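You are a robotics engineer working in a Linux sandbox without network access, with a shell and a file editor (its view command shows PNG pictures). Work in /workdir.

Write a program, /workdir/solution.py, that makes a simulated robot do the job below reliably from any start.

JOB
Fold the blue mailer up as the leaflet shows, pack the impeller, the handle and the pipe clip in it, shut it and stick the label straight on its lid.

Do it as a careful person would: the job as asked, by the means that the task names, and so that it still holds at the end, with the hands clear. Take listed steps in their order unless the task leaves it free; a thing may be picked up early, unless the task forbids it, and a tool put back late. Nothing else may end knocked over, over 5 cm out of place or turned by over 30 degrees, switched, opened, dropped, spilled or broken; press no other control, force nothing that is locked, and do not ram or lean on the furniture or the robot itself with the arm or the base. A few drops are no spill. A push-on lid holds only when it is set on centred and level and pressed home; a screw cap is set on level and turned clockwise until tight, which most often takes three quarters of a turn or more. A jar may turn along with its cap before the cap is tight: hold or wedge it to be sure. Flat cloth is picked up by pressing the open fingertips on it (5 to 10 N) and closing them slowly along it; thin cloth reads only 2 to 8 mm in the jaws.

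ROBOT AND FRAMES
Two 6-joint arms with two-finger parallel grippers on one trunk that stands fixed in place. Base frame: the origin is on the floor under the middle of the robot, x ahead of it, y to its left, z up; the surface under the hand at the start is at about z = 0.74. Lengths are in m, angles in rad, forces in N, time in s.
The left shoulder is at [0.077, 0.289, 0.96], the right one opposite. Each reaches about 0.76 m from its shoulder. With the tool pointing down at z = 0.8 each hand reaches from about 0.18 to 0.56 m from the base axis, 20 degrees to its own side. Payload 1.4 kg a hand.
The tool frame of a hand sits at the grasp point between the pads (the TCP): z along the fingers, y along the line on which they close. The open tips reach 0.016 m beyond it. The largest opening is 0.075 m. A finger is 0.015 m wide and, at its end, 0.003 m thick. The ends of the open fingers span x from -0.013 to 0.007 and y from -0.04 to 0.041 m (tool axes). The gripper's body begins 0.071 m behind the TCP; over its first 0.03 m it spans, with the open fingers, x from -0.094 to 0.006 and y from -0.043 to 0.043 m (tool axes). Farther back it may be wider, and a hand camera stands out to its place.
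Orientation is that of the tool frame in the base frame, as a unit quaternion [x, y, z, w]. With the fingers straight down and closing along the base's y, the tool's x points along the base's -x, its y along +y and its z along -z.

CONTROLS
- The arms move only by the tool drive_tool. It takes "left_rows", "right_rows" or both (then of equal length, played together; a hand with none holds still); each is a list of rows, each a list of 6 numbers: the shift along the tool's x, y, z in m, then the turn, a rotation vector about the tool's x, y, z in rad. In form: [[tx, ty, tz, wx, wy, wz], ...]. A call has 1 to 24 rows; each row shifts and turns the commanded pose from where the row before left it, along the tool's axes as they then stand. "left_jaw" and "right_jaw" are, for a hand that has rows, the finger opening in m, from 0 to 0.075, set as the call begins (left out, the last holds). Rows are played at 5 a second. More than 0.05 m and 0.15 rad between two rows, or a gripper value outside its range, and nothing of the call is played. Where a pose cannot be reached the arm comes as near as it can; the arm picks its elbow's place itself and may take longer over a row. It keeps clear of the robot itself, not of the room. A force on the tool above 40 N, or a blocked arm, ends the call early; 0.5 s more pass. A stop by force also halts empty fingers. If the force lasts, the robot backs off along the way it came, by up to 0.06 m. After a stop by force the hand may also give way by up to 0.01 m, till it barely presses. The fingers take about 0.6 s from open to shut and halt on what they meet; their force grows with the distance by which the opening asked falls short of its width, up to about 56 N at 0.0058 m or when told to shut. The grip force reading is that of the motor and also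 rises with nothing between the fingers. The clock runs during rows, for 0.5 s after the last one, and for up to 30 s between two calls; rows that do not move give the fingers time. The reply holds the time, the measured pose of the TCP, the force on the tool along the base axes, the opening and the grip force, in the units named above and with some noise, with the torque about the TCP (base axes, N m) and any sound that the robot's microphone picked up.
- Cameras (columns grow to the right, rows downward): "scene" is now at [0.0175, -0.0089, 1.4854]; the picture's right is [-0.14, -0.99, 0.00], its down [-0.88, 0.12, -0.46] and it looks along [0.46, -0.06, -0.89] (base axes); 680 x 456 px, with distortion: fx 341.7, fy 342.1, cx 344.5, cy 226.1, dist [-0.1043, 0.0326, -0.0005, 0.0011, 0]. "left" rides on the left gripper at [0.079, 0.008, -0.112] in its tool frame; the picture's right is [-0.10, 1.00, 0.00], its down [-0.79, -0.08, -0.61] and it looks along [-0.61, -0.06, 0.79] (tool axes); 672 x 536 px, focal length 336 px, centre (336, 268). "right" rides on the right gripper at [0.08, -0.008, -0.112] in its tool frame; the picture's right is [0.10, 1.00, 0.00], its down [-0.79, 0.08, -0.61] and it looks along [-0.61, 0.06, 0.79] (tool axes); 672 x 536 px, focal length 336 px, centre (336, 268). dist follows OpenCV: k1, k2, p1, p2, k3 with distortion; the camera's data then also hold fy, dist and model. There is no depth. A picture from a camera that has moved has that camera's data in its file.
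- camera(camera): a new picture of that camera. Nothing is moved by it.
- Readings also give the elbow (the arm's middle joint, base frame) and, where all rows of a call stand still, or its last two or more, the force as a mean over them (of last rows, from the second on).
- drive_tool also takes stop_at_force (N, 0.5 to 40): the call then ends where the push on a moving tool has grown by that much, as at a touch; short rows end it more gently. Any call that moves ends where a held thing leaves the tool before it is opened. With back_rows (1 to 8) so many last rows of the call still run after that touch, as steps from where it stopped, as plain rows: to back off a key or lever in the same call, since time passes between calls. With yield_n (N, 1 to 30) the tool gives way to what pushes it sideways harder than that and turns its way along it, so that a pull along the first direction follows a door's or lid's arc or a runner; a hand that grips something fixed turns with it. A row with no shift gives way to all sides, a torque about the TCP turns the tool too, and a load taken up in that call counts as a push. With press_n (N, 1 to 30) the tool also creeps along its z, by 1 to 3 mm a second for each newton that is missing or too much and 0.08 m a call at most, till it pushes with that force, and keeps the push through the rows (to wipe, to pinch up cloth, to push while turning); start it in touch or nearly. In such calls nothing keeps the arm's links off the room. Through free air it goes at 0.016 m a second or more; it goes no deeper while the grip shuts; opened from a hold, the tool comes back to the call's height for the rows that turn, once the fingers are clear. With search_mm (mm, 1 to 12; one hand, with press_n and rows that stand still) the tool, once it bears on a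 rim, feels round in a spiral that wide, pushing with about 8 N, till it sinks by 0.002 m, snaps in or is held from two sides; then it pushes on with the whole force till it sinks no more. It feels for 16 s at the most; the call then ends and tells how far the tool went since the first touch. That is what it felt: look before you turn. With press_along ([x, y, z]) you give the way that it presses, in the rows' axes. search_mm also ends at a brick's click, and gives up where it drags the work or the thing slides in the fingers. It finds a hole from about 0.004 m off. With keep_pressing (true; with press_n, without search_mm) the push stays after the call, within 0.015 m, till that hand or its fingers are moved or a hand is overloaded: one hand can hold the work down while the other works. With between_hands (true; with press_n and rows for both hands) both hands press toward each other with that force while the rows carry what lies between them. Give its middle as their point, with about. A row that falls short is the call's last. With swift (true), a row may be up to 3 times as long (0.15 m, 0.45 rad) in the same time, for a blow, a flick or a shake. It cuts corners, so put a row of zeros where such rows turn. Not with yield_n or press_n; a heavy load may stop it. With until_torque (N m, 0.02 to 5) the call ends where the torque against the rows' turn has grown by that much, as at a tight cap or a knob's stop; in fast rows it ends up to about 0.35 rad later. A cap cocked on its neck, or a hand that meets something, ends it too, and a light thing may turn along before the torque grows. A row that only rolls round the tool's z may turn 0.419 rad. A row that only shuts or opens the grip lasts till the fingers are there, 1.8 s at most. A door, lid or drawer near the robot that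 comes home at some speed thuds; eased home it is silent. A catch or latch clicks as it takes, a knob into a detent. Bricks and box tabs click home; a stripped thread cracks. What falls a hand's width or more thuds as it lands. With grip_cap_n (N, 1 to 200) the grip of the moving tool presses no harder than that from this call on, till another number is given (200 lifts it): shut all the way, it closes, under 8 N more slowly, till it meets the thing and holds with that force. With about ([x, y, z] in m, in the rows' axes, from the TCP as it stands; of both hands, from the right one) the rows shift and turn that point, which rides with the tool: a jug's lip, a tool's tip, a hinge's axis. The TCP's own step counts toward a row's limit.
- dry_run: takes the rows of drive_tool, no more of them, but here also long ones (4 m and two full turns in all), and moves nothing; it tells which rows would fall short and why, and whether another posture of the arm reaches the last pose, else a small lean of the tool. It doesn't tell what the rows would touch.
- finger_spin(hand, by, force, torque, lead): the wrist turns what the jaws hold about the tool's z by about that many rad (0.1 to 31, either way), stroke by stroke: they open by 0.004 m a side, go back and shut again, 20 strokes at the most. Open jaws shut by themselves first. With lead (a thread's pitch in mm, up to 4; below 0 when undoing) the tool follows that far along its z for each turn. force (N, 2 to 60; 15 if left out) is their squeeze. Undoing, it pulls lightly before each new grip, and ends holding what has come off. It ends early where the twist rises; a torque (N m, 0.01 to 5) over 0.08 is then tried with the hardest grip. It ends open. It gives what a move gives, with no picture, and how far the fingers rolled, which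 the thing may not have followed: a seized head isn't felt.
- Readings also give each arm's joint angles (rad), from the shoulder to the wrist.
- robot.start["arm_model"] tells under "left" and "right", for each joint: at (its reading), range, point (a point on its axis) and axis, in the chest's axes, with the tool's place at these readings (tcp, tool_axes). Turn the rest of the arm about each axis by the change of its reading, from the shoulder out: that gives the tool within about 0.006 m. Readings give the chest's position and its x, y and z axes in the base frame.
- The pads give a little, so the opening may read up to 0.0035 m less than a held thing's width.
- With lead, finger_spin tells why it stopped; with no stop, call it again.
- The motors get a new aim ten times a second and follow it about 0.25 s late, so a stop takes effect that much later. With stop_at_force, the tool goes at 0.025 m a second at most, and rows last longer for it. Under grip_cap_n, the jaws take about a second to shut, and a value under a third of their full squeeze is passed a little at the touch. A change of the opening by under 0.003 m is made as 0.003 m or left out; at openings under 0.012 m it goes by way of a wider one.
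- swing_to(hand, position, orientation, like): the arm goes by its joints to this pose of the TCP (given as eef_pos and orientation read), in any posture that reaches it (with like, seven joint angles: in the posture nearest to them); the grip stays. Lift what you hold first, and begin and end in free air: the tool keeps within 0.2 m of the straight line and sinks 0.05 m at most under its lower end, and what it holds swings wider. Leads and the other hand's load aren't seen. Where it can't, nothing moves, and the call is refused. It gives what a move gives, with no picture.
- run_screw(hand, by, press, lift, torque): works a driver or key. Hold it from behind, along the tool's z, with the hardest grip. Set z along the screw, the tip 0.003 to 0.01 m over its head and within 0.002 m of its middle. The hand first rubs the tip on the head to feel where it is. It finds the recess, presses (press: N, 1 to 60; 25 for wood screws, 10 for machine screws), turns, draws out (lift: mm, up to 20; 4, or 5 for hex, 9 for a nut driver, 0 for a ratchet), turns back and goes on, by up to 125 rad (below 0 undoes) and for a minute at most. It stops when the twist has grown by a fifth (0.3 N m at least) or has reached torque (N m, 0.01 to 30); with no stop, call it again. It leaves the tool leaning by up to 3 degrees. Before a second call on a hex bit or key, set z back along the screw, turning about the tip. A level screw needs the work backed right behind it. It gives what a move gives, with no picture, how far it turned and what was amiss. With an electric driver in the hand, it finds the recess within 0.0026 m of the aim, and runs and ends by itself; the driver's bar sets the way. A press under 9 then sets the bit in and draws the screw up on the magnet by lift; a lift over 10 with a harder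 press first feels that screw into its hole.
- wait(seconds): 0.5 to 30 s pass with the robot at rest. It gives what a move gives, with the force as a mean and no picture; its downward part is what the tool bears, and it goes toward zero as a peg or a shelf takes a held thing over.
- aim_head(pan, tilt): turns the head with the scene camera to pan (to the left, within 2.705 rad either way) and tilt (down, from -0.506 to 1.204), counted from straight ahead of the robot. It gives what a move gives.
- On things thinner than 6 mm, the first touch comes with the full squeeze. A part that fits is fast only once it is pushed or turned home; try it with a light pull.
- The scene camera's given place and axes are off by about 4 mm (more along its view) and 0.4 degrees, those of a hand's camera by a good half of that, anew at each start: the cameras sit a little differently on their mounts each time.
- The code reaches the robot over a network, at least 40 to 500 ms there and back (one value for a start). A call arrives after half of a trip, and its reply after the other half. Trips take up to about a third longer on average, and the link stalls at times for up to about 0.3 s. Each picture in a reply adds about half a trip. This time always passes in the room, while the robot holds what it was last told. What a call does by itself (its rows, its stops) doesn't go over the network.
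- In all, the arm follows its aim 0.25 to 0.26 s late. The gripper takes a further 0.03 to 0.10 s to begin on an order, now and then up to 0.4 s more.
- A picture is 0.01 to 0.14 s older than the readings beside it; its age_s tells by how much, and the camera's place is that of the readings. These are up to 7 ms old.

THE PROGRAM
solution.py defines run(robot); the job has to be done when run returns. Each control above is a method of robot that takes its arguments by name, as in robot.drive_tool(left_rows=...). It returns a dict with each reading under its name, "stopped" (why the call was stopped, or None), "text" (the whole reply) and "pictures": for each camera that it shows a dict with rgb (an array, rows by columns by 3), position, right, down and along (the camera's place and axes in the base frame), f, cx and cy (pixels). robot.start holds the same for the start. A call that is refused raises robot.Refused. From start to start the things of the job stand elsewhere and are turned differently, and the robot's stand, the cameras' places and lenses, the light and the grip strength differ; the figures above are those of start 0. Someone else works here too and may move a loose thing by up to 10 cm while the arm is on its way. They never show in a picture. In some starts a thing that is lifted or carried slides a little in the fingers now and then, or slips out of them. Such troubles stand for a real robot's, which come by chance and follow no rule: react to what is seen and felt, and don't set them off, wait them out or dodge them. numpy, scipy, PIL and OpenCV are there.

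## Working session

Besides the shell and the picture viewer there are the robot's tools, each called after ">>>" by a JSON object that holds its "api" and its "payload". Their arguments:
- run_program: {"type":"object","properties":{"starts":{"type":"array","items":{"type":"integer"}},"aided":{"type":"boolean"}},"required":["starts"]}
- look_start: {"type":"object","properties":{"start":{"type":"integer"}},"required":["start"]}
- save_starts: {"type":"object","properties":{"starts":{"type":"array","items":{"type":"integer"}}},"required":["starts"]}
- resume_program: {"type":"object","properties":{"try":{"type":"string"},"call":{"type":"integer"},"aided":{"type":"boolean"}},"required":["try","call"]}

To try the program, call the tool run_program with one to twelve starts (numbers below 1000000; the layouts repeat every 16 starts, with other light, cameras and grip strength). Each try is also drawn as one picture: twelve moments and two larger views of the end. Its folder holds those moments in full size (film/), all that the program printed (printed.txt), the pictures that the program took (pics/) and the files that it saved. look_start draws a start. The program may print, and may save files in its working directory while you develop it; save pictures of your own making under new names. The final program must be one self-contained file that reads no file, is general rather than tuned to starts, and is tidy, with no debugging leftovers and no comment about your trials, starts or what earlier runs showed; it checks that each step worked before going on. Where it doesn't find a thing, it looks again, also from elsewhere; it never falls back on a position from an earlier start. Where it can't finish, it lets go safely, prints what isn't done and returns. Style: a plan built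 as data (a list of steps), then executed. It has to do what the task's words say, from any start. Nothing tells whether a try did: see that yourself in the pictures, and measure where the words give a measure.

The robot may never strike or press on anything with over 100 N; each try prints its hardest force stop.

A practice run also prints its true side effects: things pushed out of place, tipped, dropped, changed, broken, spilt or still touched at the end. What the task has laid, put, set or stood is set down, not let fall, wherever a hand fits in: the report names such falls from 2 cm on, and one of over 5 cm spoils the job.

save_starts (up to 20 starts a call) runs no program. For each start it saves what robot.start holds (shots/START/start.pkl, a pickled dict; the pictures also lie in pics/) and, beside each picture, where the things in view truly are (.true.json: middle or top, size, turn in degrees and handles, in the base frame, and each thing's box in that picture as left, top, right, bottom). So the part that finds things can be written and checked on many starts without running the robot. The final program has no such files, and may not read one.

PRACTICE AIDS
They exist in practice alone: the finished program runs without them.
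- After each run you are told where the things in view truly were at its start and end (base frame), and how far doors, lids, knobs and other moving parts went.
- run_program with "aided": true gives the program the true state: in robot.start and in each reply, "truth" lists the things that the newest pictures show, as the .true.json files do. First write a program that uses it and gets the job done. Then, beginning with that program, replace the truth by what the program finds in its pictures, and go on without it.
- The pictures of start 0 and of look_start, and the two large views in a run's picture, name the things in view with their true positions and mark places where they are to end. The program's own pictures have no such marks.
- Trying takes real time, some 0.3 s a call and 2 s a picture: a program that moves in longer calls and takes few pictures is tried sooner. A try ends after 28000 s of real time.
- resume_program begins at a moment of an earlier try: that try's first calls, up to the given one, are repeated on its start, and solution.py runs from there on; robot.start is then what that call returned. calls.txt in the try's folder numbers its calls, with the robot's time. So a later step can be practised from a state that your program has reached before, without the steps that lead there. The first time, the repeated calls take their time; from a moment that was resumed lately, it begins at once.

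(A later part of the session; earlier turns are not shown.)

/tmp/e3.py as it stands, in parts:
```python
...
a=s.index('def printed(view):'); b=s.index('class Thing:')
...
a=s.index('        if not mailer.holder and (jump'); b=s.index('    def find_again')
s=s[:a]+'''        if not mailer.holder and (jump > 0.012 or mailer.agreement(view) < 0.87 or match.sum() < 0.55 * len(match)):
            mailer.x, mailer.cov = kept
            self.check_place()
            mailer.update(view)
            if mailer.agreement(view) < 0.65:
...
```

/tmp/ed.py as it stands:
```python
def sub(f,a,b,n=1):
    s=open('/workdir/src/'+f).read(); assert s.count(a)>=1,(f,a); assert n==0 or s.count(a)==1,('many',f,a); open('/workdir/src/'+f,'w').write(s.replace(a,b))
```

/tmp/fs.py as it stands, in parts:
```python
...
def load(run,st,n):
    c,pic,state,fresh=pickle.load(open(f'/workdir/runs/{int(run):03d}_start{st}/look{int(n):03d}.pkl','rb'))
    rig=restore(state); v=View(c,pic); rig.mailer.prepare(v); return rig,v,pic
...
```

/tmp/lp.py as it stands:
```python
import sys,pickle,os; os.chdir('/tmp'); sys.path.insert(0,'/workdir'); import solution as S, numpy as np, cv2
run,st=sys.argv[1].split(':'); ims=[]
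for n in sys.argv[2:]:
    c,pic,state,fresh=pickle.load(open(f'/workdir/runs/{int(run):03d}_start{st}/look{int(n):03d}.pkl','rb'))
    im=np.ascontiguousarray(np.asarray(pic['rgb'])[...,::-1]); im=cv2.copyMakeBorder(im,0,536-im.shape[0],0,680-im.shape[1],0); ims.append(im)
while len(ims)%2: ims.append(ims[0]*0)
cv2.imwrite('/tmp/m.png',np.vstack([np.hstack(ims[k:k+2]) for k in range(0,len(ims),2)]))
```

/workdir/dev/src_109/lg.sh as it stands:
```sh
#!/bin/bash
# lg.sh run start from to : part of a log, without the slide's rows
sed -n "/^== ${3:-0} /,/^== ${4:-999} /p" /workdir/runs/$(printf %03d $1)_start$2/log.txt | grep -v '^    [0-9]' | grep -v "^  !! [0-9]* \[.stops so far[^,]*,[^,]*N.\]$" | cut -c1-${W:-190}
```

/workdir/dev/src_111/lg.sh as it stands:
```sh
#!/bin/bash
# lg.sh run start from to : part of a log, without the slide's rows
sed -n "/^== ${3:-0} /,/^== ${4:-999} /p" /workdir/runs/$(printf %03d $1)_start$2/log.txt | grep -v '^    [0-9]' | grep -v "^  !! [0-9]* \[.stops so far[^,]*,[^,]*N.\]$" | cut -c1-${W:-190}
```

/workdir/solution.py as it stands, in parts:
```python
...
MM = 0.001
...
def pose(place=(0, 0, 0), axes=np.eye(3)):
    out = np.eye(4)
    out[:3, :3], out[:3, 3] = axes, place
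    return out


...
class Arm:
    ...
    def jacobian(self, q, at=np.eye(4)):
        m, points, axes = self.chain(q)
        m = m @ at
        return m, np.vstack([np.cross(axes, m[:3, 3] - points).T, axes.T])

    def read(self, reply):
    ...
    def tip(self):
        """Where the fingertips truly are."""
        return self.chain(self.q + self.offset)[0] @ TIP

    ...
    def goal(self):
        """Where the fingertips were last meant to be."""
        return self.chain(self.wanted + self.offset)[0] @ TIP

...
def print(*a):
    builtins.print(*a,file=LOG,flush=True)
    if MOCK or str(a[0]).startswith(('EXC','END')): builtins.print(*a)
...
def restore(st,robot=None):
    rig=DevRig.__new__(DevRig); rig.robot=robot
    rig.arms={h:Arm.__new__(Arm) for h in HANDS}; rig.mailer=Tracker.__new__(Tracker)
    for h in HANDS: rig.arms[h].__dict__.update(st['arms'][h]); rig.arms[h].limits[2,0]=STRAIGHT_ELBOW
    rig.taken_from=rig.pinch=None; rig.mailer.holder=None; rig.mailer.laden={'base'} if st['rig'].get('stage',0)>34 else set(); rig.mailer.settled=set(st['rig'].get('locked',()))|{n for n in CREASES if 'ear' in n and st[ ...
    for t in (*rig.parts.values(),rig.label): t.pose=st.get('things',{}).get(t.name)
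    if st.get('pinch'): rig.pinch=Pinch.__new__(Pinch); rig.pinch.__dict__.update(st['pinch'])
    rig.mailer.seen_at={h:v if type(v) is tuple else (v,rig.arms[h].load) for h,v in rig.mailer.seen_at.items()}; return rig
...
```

```bash
cd /workdir/src; cat g_shove.py; W=220 ./lg.sh 111 175 5 6 | head -60
```

```text
# ---------------------------------------------------------------- sliding the mailer

NEAREST, FARTHEST, LEFTMOST, ON_TABLE = 0.11, 0.63, 0.37, 0.27
SPOTS = [(0, 0, LID_TOP), (30, 0, 3), (180, 0, 3), (0, 122, 3), (0, -122, 3), (-20, 0, 3), (-90, 0, 3)]
EDGES = [((x, s * y, z), (nx, s * ny, 0)) for s in (1, -1) for x, y, z, nx, ny in (
    (52, 205, 0, 1, 0), (-52, 205, 0, -1, 0), (256, 72.6, 0, 0, 1), (190, 135.7, 0, 0, 1), (-83, 137, 0, 0, 1),
    (58, 72, 50, 1, 0), (-58, 72, 50, -1, 0), (42, 90, 50, 0, 1), (-42, 90, 50, 0, 1))]


def to_feeder(rig, points, k=0):
    local = carry(inverse(rig.label.pose), points) - ((OVERHANG + 60) * MM, 0, -0.05)
    return np.linalg.norm(np.maximum(np.abs(local) - (0.06, 0.06, 0.05), 0), axis=1)


def wide_of_robot(points, k):
    """The distance from the robot's plinth, less what the arm gives when it presses."""
    return np.linalg.norm(np.maximum(points[:, ::2] - PLINTH - (0, 0.02), 0), axis=1) - 0.015


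def on_card(rig, point):
    return rig.mailer.distance(carry(rig.mailer.frame, np.multiply([point], MM)))[0] < 0.005


def footing(rig):
    """In the mailer's frame: its rim, the middle of its weight, and the radius at which it rubs on the table."""
    poses = panel_poses(np.eye(4), rig.mailer.creases)
    corners = [carry(poses[name], panel.corners) for name, panel in PANELS.items()]
    areas = [cv2.contourArea(panel.corners[:, :2].astype(np.float32)) for panel in PANELS.values()]
    middle = np.average([points.mean(0) for points in corners], 0, areas) * (1, 1, 0)
    low = np.array([point for point in np.vstack(corners) if point[2] < 0.008])
    rim = np.vstack([carry(poses[name], panel.rim[::4, :3]) for name, panel in PANELS.items()])
    return rim, middle, np.linalg.norm(low - middle, axis=1).mean()


def trespass(rig, rim):
    """By how much the card is too near the robot, the leaflet, the parts or the feeder."""
    return max(0, NEAREST - rim[:, 0].min(), rim[:, 0].max() - FARTHEST, rim[:, 1].max() - LEFTMOST,
               0.015 - to_feeder(rig, rim).min())


def room_along(rig, hand, path, frames, press):
    """The arm's least room up to each pose of a path that it follows while the mailer goes through the frames."""
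    return rig.room(hand, [raised(path[0], 90), *path], 0, partial(to_feeder, rig), wide_of_robot,
                    lambda balls, k: rig.mailer.distance(balls, frames[max(0, k - 1)]) + 0.004 * (press < 5))[1:]


def digs(arm, place, onward):
    """Whether fingertips that rub on the table would wedge themselves on the way from one pose to the next."""
    q, way = arm.posture(place), (onward - place)[:3, 3]
    push = None if q is None else arm.spring(q, way)
    return q is None or -push[2] > 0.8 * push @ way / np.linalg.norm(way)


def follow(rig, frames, points, press):
    """The hand, and its poses, that keep up longest with points (mm) of the mailer as it goes through the frames."""
    best = (0, 0, None, [])
    for lean, heading, hand in product((15, 0, 30, -12), (0, 30, -30, 60, 90, -60), rig.free_hands):
        path = [pose(carry(frame, np.multiply(point, MM)), aim(hand, heading, lean)) for frame, point in zip(frames, points)]
        room = room_along(rig, hand, path, frames, press)
        n = int((room > 0.002).sum())
        if 0 < press < 5:
            n = next((k for k in range(1, n - 1, 2) if digs(rig.arms[hand], path[k], path[k + 1])), n)
        if n and (n, room[n - 1]) > best[:2]:
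            best = (n, room[n - 1], hand, path[:n])
            if n == len(frames) and room[-1] > 0.008:
                break
    return best[2:]


def way_to(rig, goal):
    """The mailer's frames from where it lies to the goal, passing left of the feeder."""
    start, rim = rig.mailer.frame, footing(rig)[0]
    frames, gap = [start, *between(start, goal, 0.025, 0.1)], min(0.015, to_feeder(rig, carry(start, rim)).min() - MM)
    for frame in frames:
        while to_feeder(rig, carry(frame, rim)).min() < gap:
            frame[1, 3] += 0.005
    return frames


def plan_haul(rig, goal):
    """A drag to the goal with each hand on an inner wall: each hand's path, the press, the mailer's frames. Or None."""
    frames, paths = way_to(rig, goal), {}
    for hand, lean, heading in product(HANDS, (5, 15, -5), (0, -30, 30)):
        spot = (30, SIGN[hand] * 200, 3)
        path = [pose(carry(frame, np.multiply(spot, MM)), aim(hand, heading, lean, 8)) for frame in frames]
        if hand not in paths and on_card(rig, spot) and path[0][0, 3] > ON_TABLE and room_along(rig, hand, path, frames, 8)[-1] > 0.004:
            paths[hand] = path
    return (paths, 8, frames) if len(paths) == 2 and off_by(frames[0], goal)[1] < 35 else None


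def plan_push(rig, goal):
    """A push at an edge that turns the mailer toward the goal's heading. As plan_haul."""
    frame, (rim, middle, radius) = rig.mailer.frame, footing(rig)
    wanted = turn_of(goal @ inverse(frame))[2]
    angles = np.linspace(0, wanted, 2 + int(abs(wanted) / 0.1))[:11]
    options, best = [], (0, None)

    def cost(place, angle):
        return abs(wanted - angle) / DEG + 40 * np.linalg.norm(carry(place, middle) - carry(goal, middle))

    for point, out in EDGES:
        lever = np.cross(out, np.multiply(point, MM) - middle)[2]
        if lever * wanted > 0 and on_card(rig, point):
            hub = middle + np.cross(out, UP) * radius ** 2 / lever
            frames = [frame @ pivot(hub, UP * angle) for angle in angles]
            faults = [trespass(rig, carry(place, rim)) + max(0, ON_TABLE - carry(place, np.multiply(point, MM))[0]) * 9
                      for place in frames]
            gains = [cost(frame, 0) - cost(*pair) for pair in zip(frames, angles)] - 1000 * np.maximum.accumulate(faults)
            options.append((gains.max(), point, out, frames[:gains.argmax() + 1], gains))
    for most, point, out, frames, gains in sorted(options, key=lambda option: -option[0]):
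        if most > best[0]:
            press, gaps = (0, (26, 8)) if point[2] else (3, (17, 5))
            frames = [frame, *frames]
            hand, path = follow(rig, frames, [point + np.multiply(out, gaps[k > 0]) for k in range(len(frames))], press)
            if len(path) > 2 and gains[len(path) - 2] > best[0]:
                best = gains[len(path) - 2], ({hand: path}, press, frames[:len(path)])
    return best[1]


def plan_drag(rig, goal):
    """A drag with one hand pressed on the card that takes its middle to the goal's. As plan_haul."""
    start, middle = rig.mailer.frame, footing(rig)[1]
    frames, best = way_to(rig, pose(carry(goal, middle) - carry(start, middle)) @ start), (1, None)
    for spot in SPOTS:
        if on_card(rig, spot) and carry(start, np.multiply(spot, MM))[0] > ON_TABLE and best[0] < len(frames):
            hand, path = follow(rig, frames, [spot] * len(frames), 9)
            if len(path) > best[0]:
                best = len(path), ({hand: path}, 9, frames[:len(path)])
    return best[1]


def slide(rig, paths, press):
    """Take the pressing fingertips along their paths together, pushing as hard as their lag asks for."""
    arms, last = {hand: rig.arms[hand] for hand in paths}, min(map(len, paths.values())) - 1
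    ways = {hand: (path[1] - path[0])[:3, 3] for hand, path in paths.items()}
    pushes = {hand: press * (0.4 * way / np.linalg.norm(way) - UP) for hand, way in ways.items()}
    for k in np.minimum(range(1, last + 5), last):
        commands = {}
        for hand, arm in arms.items():
            target = pose((*paths[hand][k][:2, 3], (arm.tip if press else arm.goal)[2, 3]), paths[hand][k][:3, :3])
            way = between(arm.goal, target, 0.008, 0.1)
            commands[hand] = arm.commands(way, [pushes[hand]] * len(way))
        rig.play(commands, 2, {})
        for hand, arm in arms.items():
            pushes[hand][:2] = np.clip(pushes[hand] + 0.6 * arm.shortfall(), -9, 9)[:2]
        rig.show(f"    {k} "+" ".join(f"{(a.tip-a.goal)[:3,3]*1e3} {pushes[h]} {a.shortfall()[2]:.1f}" for h,a in arms.items()))
        if k == last and all(np.linalg.norm((arm.tip - arm.goal)[:2, 3]) < 4 * MM for arm in arms.values()):
            break


def stroke(rig, paths, press, frames):
    """Come down where the paths begin and follow them, pressing down; then see where the mailer has got to."""
    for hand, path in paths.items():
        rig.show(f"stroke {hand} {press} {carry(inverse(frames[0]),path[0][:3,3])*1e3} {path[0][:3,2]*10} to {frames[-1][:2,3]*1e3} {turn_of(frames[-1])[2]/DEG:.0f}")
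        rig.travel(hand, raised(path[0], 90), jaw=0)
        rig.look(hand)
        paths[hand] = path = [rig.mailer.frame @ inverse(frames[0]) @ place for place in path]
        rig.move(hand, raised(path[0], 9), step=15, settle=1)
        rig.move(hand, [path[0]] * 2, step=3, force=np.outer((min(press, 4), press), -UP))
    slide(rig, paths, press)
    rig.show("  end "+" ".join(f"{(rig.arms[h].tip-rig.arms[h].goal)[:3,3]*1e3}" for h in paths))
    rig.mailer.x[PLACE] = *frames[-1][:2, 3], turn_of(frames[-1])[2]
    for hand, path in paths.items():
        here, way = pose(rig.arms[hand].tip[:3, 3], path[-1][:3, :3]), (path[-1] - path[-2])[:3, 3]
        rig.move(hand, [here, pose(0.012 * UP - 0.008 * way / np.linalg.norm(way) * (press < 5)) @ here], step=4,
                 force=[-press / 4 * UP, (0, 0, 0)])
    for hand in paths:
        park(rig, hand)
    rig.find_again(0.03, 12)
    rig.show("shoved")


def shove(rig, x, y, yaw, within=(12, 3)):
    """Slide the mailer to a place on the table, to within so many mm and degrees."""
    rig.home, goal = (x, y, yaw), pose((x, y, TABLE), about("z", yaw))
    for _ in range(14):
        middle = pose(footing(rig)[1])
        away, turned = np.greater(off_by(rig.mailer.frame @ middle, goal @ middle), within)
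        chosen = ((away or turned) and plan_haul(rig, goal)) or (turned and plan_push(rig, goal)) or (away and plan_drag(rig, goal))
        if not chosen:
            break
        stroke(rig, *chosen)
    if not rig.is_home(*np.multiply(within, 2)):
        raise Trouble("the mailer doesn't slide to its place")
== 5 lay_out @72 t=135
stroke right 9 [30.  0.  3.] [ 5.   0.  -8.7] to [439.3  50.3] -172 #72 
  check 1 0 2170 2171 0.97 #75 
  look74 right 145/177 jump 25 agree 1.00
  end [-1.4  2.3  0.1] #88 
shoved #92 box(465,27,189) e(9,3,-360) 
stroke left 3 [ -69. -205.    0.] [ 1.3 -2.2 -9.7] to [388.9  25.2] -136 #92 
  check 0 0 3675 3674 0.98 #95 
  look94 left 159/177 jump 14 agree 0.99
  end [-3.9  0.6  1.2] #105 
shoved #109 box(392,18,223) e(7,4,-360) 
stroke right 3 [ 69. 205.   0.] [ 2.2 -1.3 -9.7] to [410.4  63.2] -120 #109 
  end [ 2.5  1.5 25.6] #122 
  !! 125 ['stopped in row 16 (right hand): the arm was blocked; the commanded pose is now the measured one']
EXC 5 @126 the move was cut short: stopped in row 16 (right hand): the arm was blocked; the commanded pose is now the mea ['lay_out', 'shove', 'stroke']
Trouble in raising the back wall: the move was cut short: stopped in row 16 (right hand): the arm was blocked; the commanded pose is now the measured one.
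stock front0/? back0/? lid-0/? tuck-1/0.0 lo0/? lt-0/? li-0/? lfe0/? lbe0/? lw-0/0.0 ro-1/0.0 rt1/-0.0 ri1/0.0 rfe0/0.0 rbe0/? rw-0/? #129 box(385,36,231) e(7,4,-360) 
stroke right 3 [ 69. 205.   0.] [ 4.3 -2.5 -8.7] to [397.6  81.7] -112 #129 
  strayed right [ 13.4  19.4  42.4 -25.6  -4.2  29. ] [10.  -2.   7.9] #132 
  end [-4.3  0.7  0.1] #144 
shoved #148 box(386,53,240) e(7,4,-359) 
stroke right 3 [ 69. 205.   0.] [ 4.3 -2.5 -8.7] to [393.6  85.6] -108 #148 
  end [-14.5 -10.1 -13.7] #160 
shoved #164 box(367,57,243) e(8,4,-359) 
stroke left 3 [ 69. 205.   0.] [ 4.3 -2.5 -8.7] to [338.7 164.9] -72 #164 
  end [ 1.8  1.9 -0.3] #179 
shoved #183 box(332,147,-70) e(7,4,1) 
stroke right 3 [256.  -89.6   0. ] [ 1.3 -2.2 -9.7] to [369.6 171.7] -43 #183 
  check 0 0 2967 2968 0.98 #186 
  look185 right 95/95 jump 14 agree 1.00
  end [ 1.3 -0.9  1.1] #195 
shoved #199 box(349,158,-54) e(7,4,0) 
stroke left 3 [-83. 154.   0.] [ 1.3 -2.2 -9.7] to [292.   93.4] -32 #199 
  end [ 1.2 -1.3  0.7] #209 
shoved #213 box(298,104,-35) e(8,4,0) 
stroke left 3 [256.  -89.6   0. ] [ 5.   0.  -8.7] to [318.8 139.8] -10 #213 
  end [-0.5 -2.3 -0.4] #225 
shoved #229 box(317,128,-14) e(8,4,0) 
stroke left 8 [ 30. 200.   3.] [ 0.9 -1.4 -9.9] to [325.  42.] 0 #229 
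stroke right 8 [  30. -200.    3.] [ 0.9  1.4 -9.9] to [325.  42.] 0 #234 
  end [ 0.6 -1.   0.3] [ 1.3  1.9 -0.2] #243 
shoved #250 box(316,55,-4) e(7,6,1) 
== 4 step_back @250 t=501
back #253 
== 5 lay_out @253 t=505
stroke left 8 [ 30. 200.   3.] [ 0.9 -1.4 -9.9] to [325.  42.] -0 #253 
stroke right 8 [  30. -200.    3.] [ 0.9  1.4 -9.9] to [325.  42.] -0 #258 
  end [-5.2 -3.  -2.1] [2.5 2.5 0. ] #268 
shoved #275 box(319,42,-2) e(7,5,1) 
== 6 prise_wing left @275 t=545
```

```bash
cd /workdir; sed -n '/^stroke right 3 \[ 69. 205.   0.\] \[ 2.2/,/^stroke left 3 \[ 69/p' runs/111_start175/log.txt | cut -c1-200; sed -n '110,165p' runs/111_start175/calls.txt | cut -c1-150; ls runs/111_start175 | head -80 | tr '\n' ' '
```

```text
stroke right 3 [ 69. 205.   0.] [ 2.2 -1.3 -9.7] to [410.4  63.2] -120 #109 
    1 [-8.8 -6.7  0.5] [ 1.5  1.4 -3. ] -1.0 #115 box(392,18,223) e(8,4,-360) 
    2 [-26.5 -24.4   1.3] [ 3.2  3.5 -3. ] -1.7 #116 
    3 [24.7 24.   5.6] [ 1.3  1.5 -3. ] 1.9 #117 box(395,38,233) e(5,-16,-370) 
    4 [ -1.8   8.7 -20.2] [ 0.6  0.4 -3. ] 6.0 #118 
    4 [25.  17.2 18.9] [-0.7 -0.7 -3. ] -2.4 #119 
    4 [6.1 4.9 2.3] [-1.1 -1.  -3. ] -0.1 #120 box(384,36,231) e(16,-14,-368) 
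    4 [-18.4  -7.  -16.7] [-0.1 -0.7 -3. ] 4.0 #121 box(384,36,230) e(16,-14,-367) 
    4 [ 2.5  1.5 25.6] [ 0.7 -0.4 -3. ] -7.1 #122 
  end [ 2.5  1.5 25.6] #122 
  !! 125 ['stopped in row 16 (right hand): the arm was blocked; the commanded pose is now the measured one']
EXC 5 @126 the move was cut short: stopped in row 16 (right hand): the arm was blocked; the commanded pose is now the mea ['lay_out', 'shove', 'stroke']
Trouble in raising the back wall: the move was cut short: stopped in row 16 (right hand): the arm was blocked; the commanded pose is now the measured one.
stock front0/? back0/? lid-0/? tuck-1/0.0 lo0/? lt-0/? li-0/? lfe0/? lbe0/? lw-0/0.0 ro-1/0.0 rt1/-0.0 ri1/0.0 rfe0/0.0 rbe0/? rw-0/? #129 box(385,36,231) e(7,4,-360) 
stroke right 3 [ 69. 205.   0.] [ 4.3 -2.5 -8.7] to [397.6  81.7] -112 #129 
  strayed right [ 13.4  19.4  42.4 -25.6  -4.2  29. ] [10.  -2.   7.9] #132 
    1 [-9.  -6.9  0.4] [ 1.6  1.4 -3. ] -1.6 #137 
    2 [-27.  -31.    1.2] [ 3.7  3.7 -3. ] -2.8 #138 
    3 [24.9 28.1 11.1] [ 1.4  1.6 -3. ] 1.8 #139 box(386,53,240) e(7,-13,-369) 
    4 [12.8 17.7  5.4] [ 0.3  0.4 -3. ] 0.7 #140 
    4 [-0.1  6.8 -4.9] [ 0.  -0.2 -3. ] 1.6 #141 
    4 [-5.2  1.4 -6.4] [ 0.1 -0.5 -3. ] 1.3 #142 
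    4 [-5.4  0.6 -0.3] [ 0.7 -0.5 -3. ] -0.5 #143 
    4 [-4.3  0.7  0.1] [ 1.1 -0.6 -3. ] -0.5 #144 
  end [-4.3  0.7  0.1] #144 
shoved #148 box(386,53,240) e(7,4,-359) 
stroke right 3 [ 69. 205.   0.] [ 4.3 -2.5 -8.7] to [393.6  85.6] -108 #148 
    1 [-8.5 -8.9  0.5] [ 1.4  1.7 -3. ] -1.4 #154 
    2 [-20.6 -34.8   1.4] [ 3.   4.3 -3. ] -2.0 #155 
    3 [  7.8  26.9 -16.8] [ 0.7  1.8 -3. ] 6.9 #156 box(384,71,250) e(10,-14,-369) 
    3 [12.6 26.7  6.7] [-0.5 -0.1 -3. ] 0.9 #157 
    3 [14.7 23.4 14.3] [-1.2 -1.7 -3. ] -1.2 #158 box(379,68,249) e(15,-11,-368) 
    3 [-4.9 -0.2  1. ] [-0.6 -1.7 -3. ] -0.8 #159 box(372,62,246) e(22,-5,-365) 
    3 [-14.5 -10.1 -13.7] [-0.  -1.1 -3. ] 2.4 #160 box(372,61,245) e(22,-4,-364) 
  end [-14.5 -10.1 -13.7] #160 
shoved #164 box(367,57,243) e(8,4,-359) 
stroke left 3 [ 69. 205.   0.] [ 4.3 -2.5 -8.7] to [338.7 164.9] -72 #164 
110 215.8 s drive_tool
111 216.1 s camera
112 218.7 s drive_tool
113 219.8 s drive_tool
114 221.9 s drive_tool
115 223.3 s drive_tool
116 225.5 s drive_tool
117 227.6 s drive_tool
118 229.7 s drive_tool
119 231.4 s drive_tool
120 233.1 s drive_tool
121 234.5 s drive_tool
122 236.2 s drive_tool
123 239.6 s drive_tool
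124 241.7 s drive_tool
125 246.1 s drive_tool
126 247.2 s drive_tool
127 248.6 s drive_tool
128 249.9 s drive_tool
129 250.1 s camera
130 255.7 s drive_tool
131 255.9 s camera
132 258.7 s drive_tool
133 259.6 s swing_to
134 260.7 s drive_tool
135 261.8 s drive_tool
136 264.0 s drive_tool
137 265.5 s drive_tool
138 267.6 s drive_tool
139 269.7 s drive_tool
140 271.8 s drive_tool
141 273.3 s drive_tool
142 274.6 s drive_tool
143 275.9 s drive_tool
144 277.2 s drive_tool
145 279.6 s drive_tool
146 281.9 s drive_tool
147 285.8 s drive_tool
148 286.0 s camera
149 291.8 s drive_tool
150 292.0 s camera
151 294.7 s drive_tool
152 295.8 s drive_tool
153 297.7 s drive_tool
154 299.2 s drive_tool
155 301.3 s drive_tool
156 303.4 s drive_tool
157 305.2 s drive_tool
158 306.5 s drive_tool
159 308.0 s drive_tool
160 309.3 s drive_tool
161 312.4 s drive_tool
162 315.0 s drive_tool
163 318.9 s drive_tool
164 319.1 s camera
165 326.0 s drive_tool
calls.txt ck0.pkl ck250.pkl ck253.pkl ck275.pkl ck28.pkl ck301.pkl ck317.pkl ck360.pkl ck369.pkl ck373.pkl ck398.pkl ck416.pkl ck426.pkl ck439.pkl ck462.pkl ck48.pkl ck481.pkl ck494.pkl ck505.pkl ck506.pkl ck514.pkl ck521.pkl ck525.pkl ck527.pkl ck531.pkl ck537.pkl ck558.pkl ck578.pkl ck591.pkl ck599.pkl ck610.pkl ck614.pkl ck617.pkl ck619.pkl ck622.pkl ck625.pkl ck629.pkl ck655.pkl ck68.pkl ck681.pkl ck710.pkl ck719.pkl ck72.pkl ck733.pkl ck753.pkl ck756.pkl ck765.pkl ck784.pkl ck785.pkl ck788.pkl ck791.pkl ck803.pkl ck839.pkl ck843.pkl ck861.pkl ck887.pkl ck9.pkl film film.png log.txt look004.pkl look005.pkl look006.pkl look007.pkl look008.pkl look009.pkl look012.pkl look015.pkl look028.pkl look031.pkl look034.pkl look048.pkl look051.pkl look054.pkl look068.pkl look072.pkl look074.pkl look075.pkl look092.pkl 
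```

```bash
cd /workdir; ls runs/111_start175/film; cat > /tmp/q.py <<'E'
import sys,pickle,numpy as np,os
sys.path.insert(0,'/workdir'); os.chdir('/tmp')
import solution as S
from builtins import print
np.set_printoptions(precision=3,suppress=True)
for n in (111,129,131,150):
    c,pic,st,fr=pickle.load(open(f'/workdir/runs/111_start175/look{n:03d}.pkl','rb'))
    rig=S.restore(st); a=rig.arms['right']
    print(n,c,a.q,a.tip[:3,3],a.tip[:3,2],'lag',a.lag_up*1e3,a.lag_down*1e3, 'off',a.offset)
    J=a.jacobian(a.q,S.TIP)[1]; print(np.linalg.svd(J[:3]@(J[:3]/S.STIFFNESS).T)[1]*1e3)
print(a.limits.T)
E
python3 /tmp/q.py; python3 /tmp/lp.py 111:175 111 131 150 129
```

```text
00_0s.png
01_71s.png
02_181s.png
03_417s.png
04_545s.png
05_814s.png
06_962s.png
07_1103s.png
08_1224s.png
09_1485s.png
10_1654s.png
11_1912s.png
111 right [0.25  0.704 1.4   0.885 1.71  0.707] [ 0.493 -0.173  0.834] [ 0.25  -0.115 -0.961] lag [ 5.7   11.804 12.     8.     9.5   11.5  ] [ -4.877 -21.    -14.    -28.     -7.667 -13.801] off [ 0.038 -0.023  0.015 -0.052  0.043  0.087]
[9.071 5.916 2.382]
129 scene [-0.513 -0.173  1.645  1.286  1.487 -0.199] [ 0.305 -0.424  1.055] [ 0.413 -0.156 -0.897] lag [ 8.209 19.364 13.723  8.    12.179  8.625] [ -4.877 -21.    -14.    -19.121  -7.667 -13.801] off [ 0.03  -0.034  0.022 -0.06   0.03   0.077]
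[7.513 4.423 1.563]
131 right [0.389 0.693 1.451 0.715 1.974 0.777] [ 0.517 -0.145  0.841] [ 0.458 -0.255 -0.851] lag [ 8.209 19.364 13.723  8.    12.179  8.625] [ -4.877 -21.    -14.    -19.121  -7.667 -13.801] off [ 0.03  -0.034  0.022 -0.06   0.03   0.077]
[9.604 6.264 2.171]
150 right [0.447 0.88  1.148 0.876 1.974 0.853] [ 0.536 -0.1    0.831] [ 0.436 -0.245 -0.866] lag [ 4.992 19.364 15.018  8.    12.179 11.95 ] [ -4.877 -21.    -14.    -20.02  -12.19  -13.801] off [ 0.033 -0.035  0.028 -0.062  0.029  0.077]
[9.444 6.675 2.58 ]
[[-2.583 -1.536  0.3   -1.536  0.035 -2.059]
 [ 3.019  2.059  3.054  1.536  3.107  2.059]]
```

View /tmp/m.png

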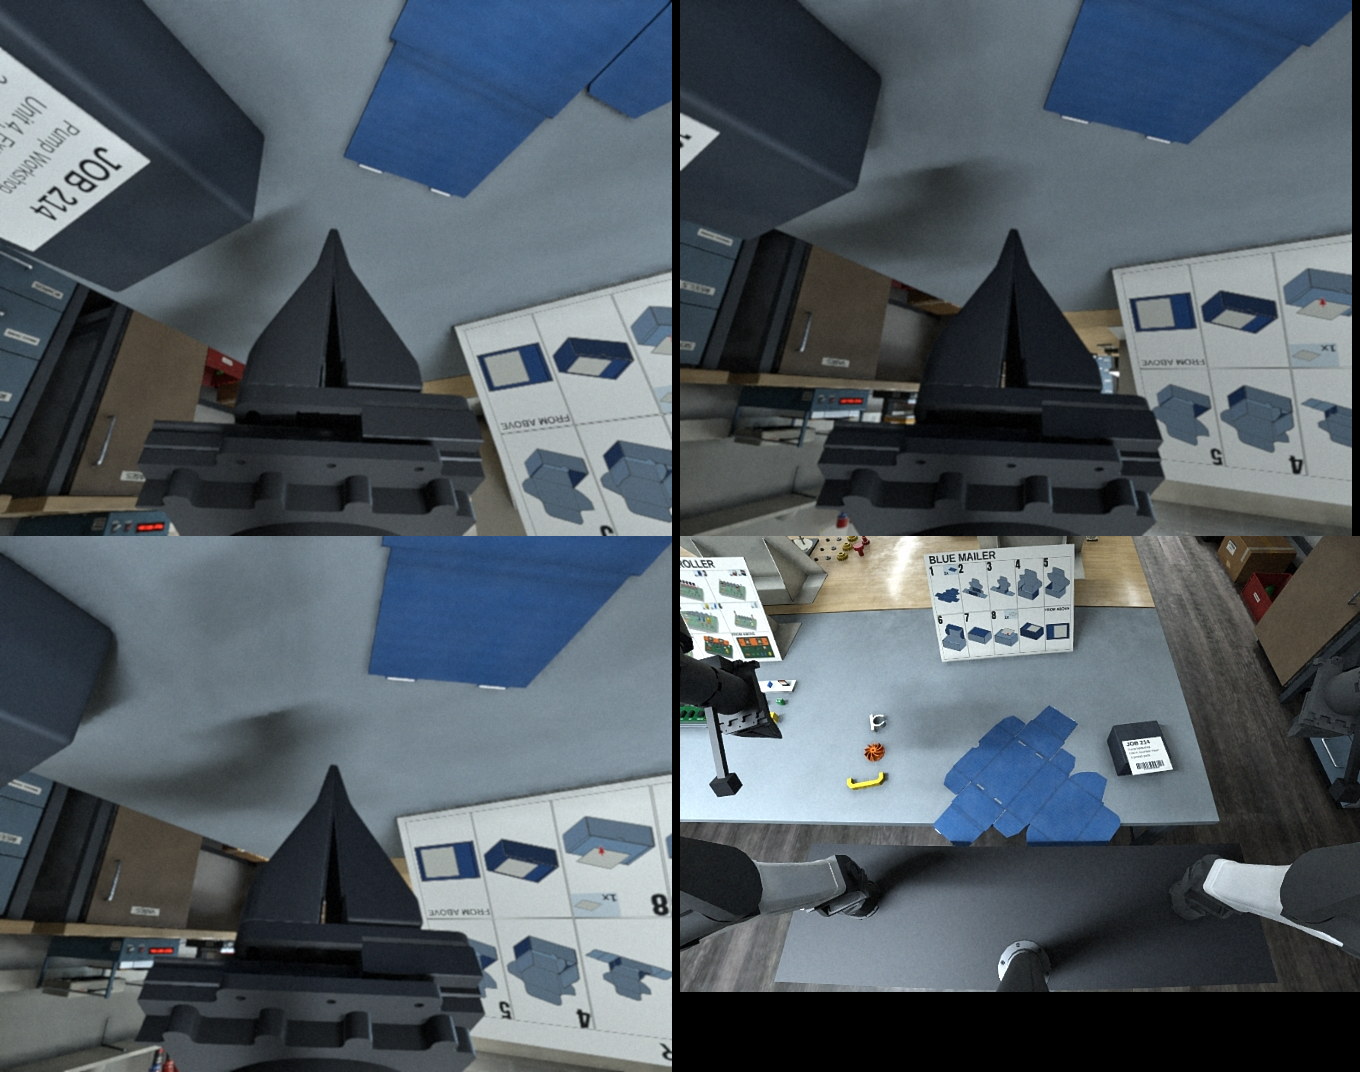

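```bash
cd /workdir/src; cat > /tmp/e3.py <<'E'
import sys; sys.path.insert(0,'/tmp')
from ed import sub
sub('g_shove.py','''            target = pose((*paths[hand][k][:2, 3], (arm.tip if press else arm.goal)[2, 3]), paths[hand][k][:3, :3])
''','''            target = paths[hand][k].copy()
            target[2, 3] = min(arm.tip[2, 3], target[2, 3] + 8 * MM) if press else arm.goal[2, 3]
''')
E
python3 /tmp/e3.py; cat mk.py strip.py; ./mk.py clean; wc /workdir/solution.py; cat > /tmp/lint.py <<'E'
import ast,builtins,sys,symtable,collections,re
src=open('/workdir/solution.py').read(); tree=ast.parse(src)
top=symtable.symtable(src,'s','exec'); G={s.get_name() for s in top.get_symbols() if s.is_assigned() or s.is_imported()}|set(dir(builtins))
used=collections.Counter()
def walk(t):
    for s in t.get_symbols():
        if s.is_referenced() and (s.is_global() or t is top):
            used[s.get_name()]+=1
            if s.get_name() not in G: print('undefined',s.get_name(),t.get_name())
    for c in t.get_children(): walk(c)
walk(top)
print('unused globals',[n for n in G-set(dir(builtins)) if not used[n]])
for f in ast.walk(tree):
    if isinstance(f,ast.FunctionDef):
        st={n.id for n in ast.walk(f) if isinstance(n,ast.Name) and isinstance(n.ctx,ast.Store)}|{a.arg for a in f.args.args}
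        ld={n.id for n in ast.walk(f) if isinstance(n,ast.Name) and isinstance(n.ctx,ast.Load)}
        if st-ld-{'_','self'}: print('unused locals',f.name,st-ld-{'_','self'})
S={n.attr for n in ast.walk(tree) if isinstance(n,ast.Attribute) and isinstance(n.ctx,ast.Store)}|{m.name for c in ast.walk(tree) if isinstance(c,ast.ClassDef) for m in c.body if isinstance(m,ast.FunctionDef)}
L={n.attr for n in ast.walk(tree) if isinstance(n,ast.Attribute) and isinstance(n.ctx,ast.Load)}
print('unused attrs',S-L)
print('rig attrs unknown',{n.attr for n in ast.walk(tree) if isinstance(n,ast.Attribute) and ((isinstance(n.value,ast.Name) and n.value.id in('rig','self','arm','pinch','part','mailer','view')) or (isinstance(n.value,ast.Attribute) and n.value.attr in('rig','mailer')))}-S)
print('long lines',[(i+1,len(l)) for i,l in enumerate(src.split('\n')) if len(l)>130])
print('comments',[l for l in src.split('\n') if '#' in l and '# ---' not in l])
E
python3 /tmp/lint.py
```

```text
#!/usr/bin/env python3
"mk.py exp.py [run:start:call[:step] ...]: build a dev solution (FULL=1: with the debug pictures), optionally resuming; mk.py clean: the final program"
import sys,glob,zlib,base64,pickle,os,py_compile
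os.chdir('/workdir/src'); sys.path.insert(0,'.'); from strip import source
if sys.argv[1]=='clean':
    open('../solution.py','w').write(source('clean')); py_compile.compile('../solution.py',doraise=True); sys.exit()
s=source('full' if os.environ.get('FULL') else 'lean')+open('z_dev.py').read()+open('x/com.py').read()+open(sys.argv[1]).read()
r=[]
for a in sys.argv[2:]:
    n,st,call,*k=a.split(':'); d=f'../runs/{int(n):03d}_start{st}'; b=open(f'{d}/ck{call}.pkl','rb').read(); r.append((base64.b64encode(zlib.compress(b)),int(k[0]) if k else None))
    print('resume',os.path.basename(d),pickle.loads(b)[1]['rig']['n'],'step',pickle.loads(b)[0])
open('../solution.py','w').write(s+f'\nRESUME={r!r}\n'); py_compile.compile('../solution.py',doraise=True)
"source(mode): the parts joined; full = as they are, lean = without the debug pictures, clean = also without the log lines"
import glob,re
PIC=r'(?:self\.)?rig\.(?:call\("camera", camera=[^)]*\)|picture\([^()]*\))'
def source(mode):
    text=''.join(open(f).read() for f in sorted(glob.glob('/workdir/src/[a-y]_*.py')))
    if mode=='full': return text
    out=[]
    for l in text.split('\n'):
        if 'VERBOSE' in l: continue
        ind=re.match(r' *',l).group(); body=l[len(ind):]
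        new=re.sub(rf'^(?:{PIC}(?:; |$))+','',body)
        if new!=body and not new: continue
        if mode=='clean' and ('.show(' in new or 'self.odd=' in new): continue
        out.append(ind+new)
    text='\n'.join(out)
    if mode=='clean':
        text+='\n\ndef run(robot):\n    carry_out(Rig(robot), PLAN)\n'
        text=re.sub(r'\n{4,}','\n\n\n',text)
        text=re.sub(r'\n+(# -{20})',r'\n\n\n\1',text)
    return text
  2647  15737 125043 /workdir/solution.py
unused globals ['run', 'clear_away', 'pack']
unused locals to_feeder {'k'}
unused locals wide_of_robot {'k'}
unused attrs {'force', '__init__', 'view'}
rig attrs unknown set()
long lines [(891, 136), (1429, 136), (1761, 131), (1803, 134), (2014, 136), (2104, 132), (2483, 132)]
comments []
```

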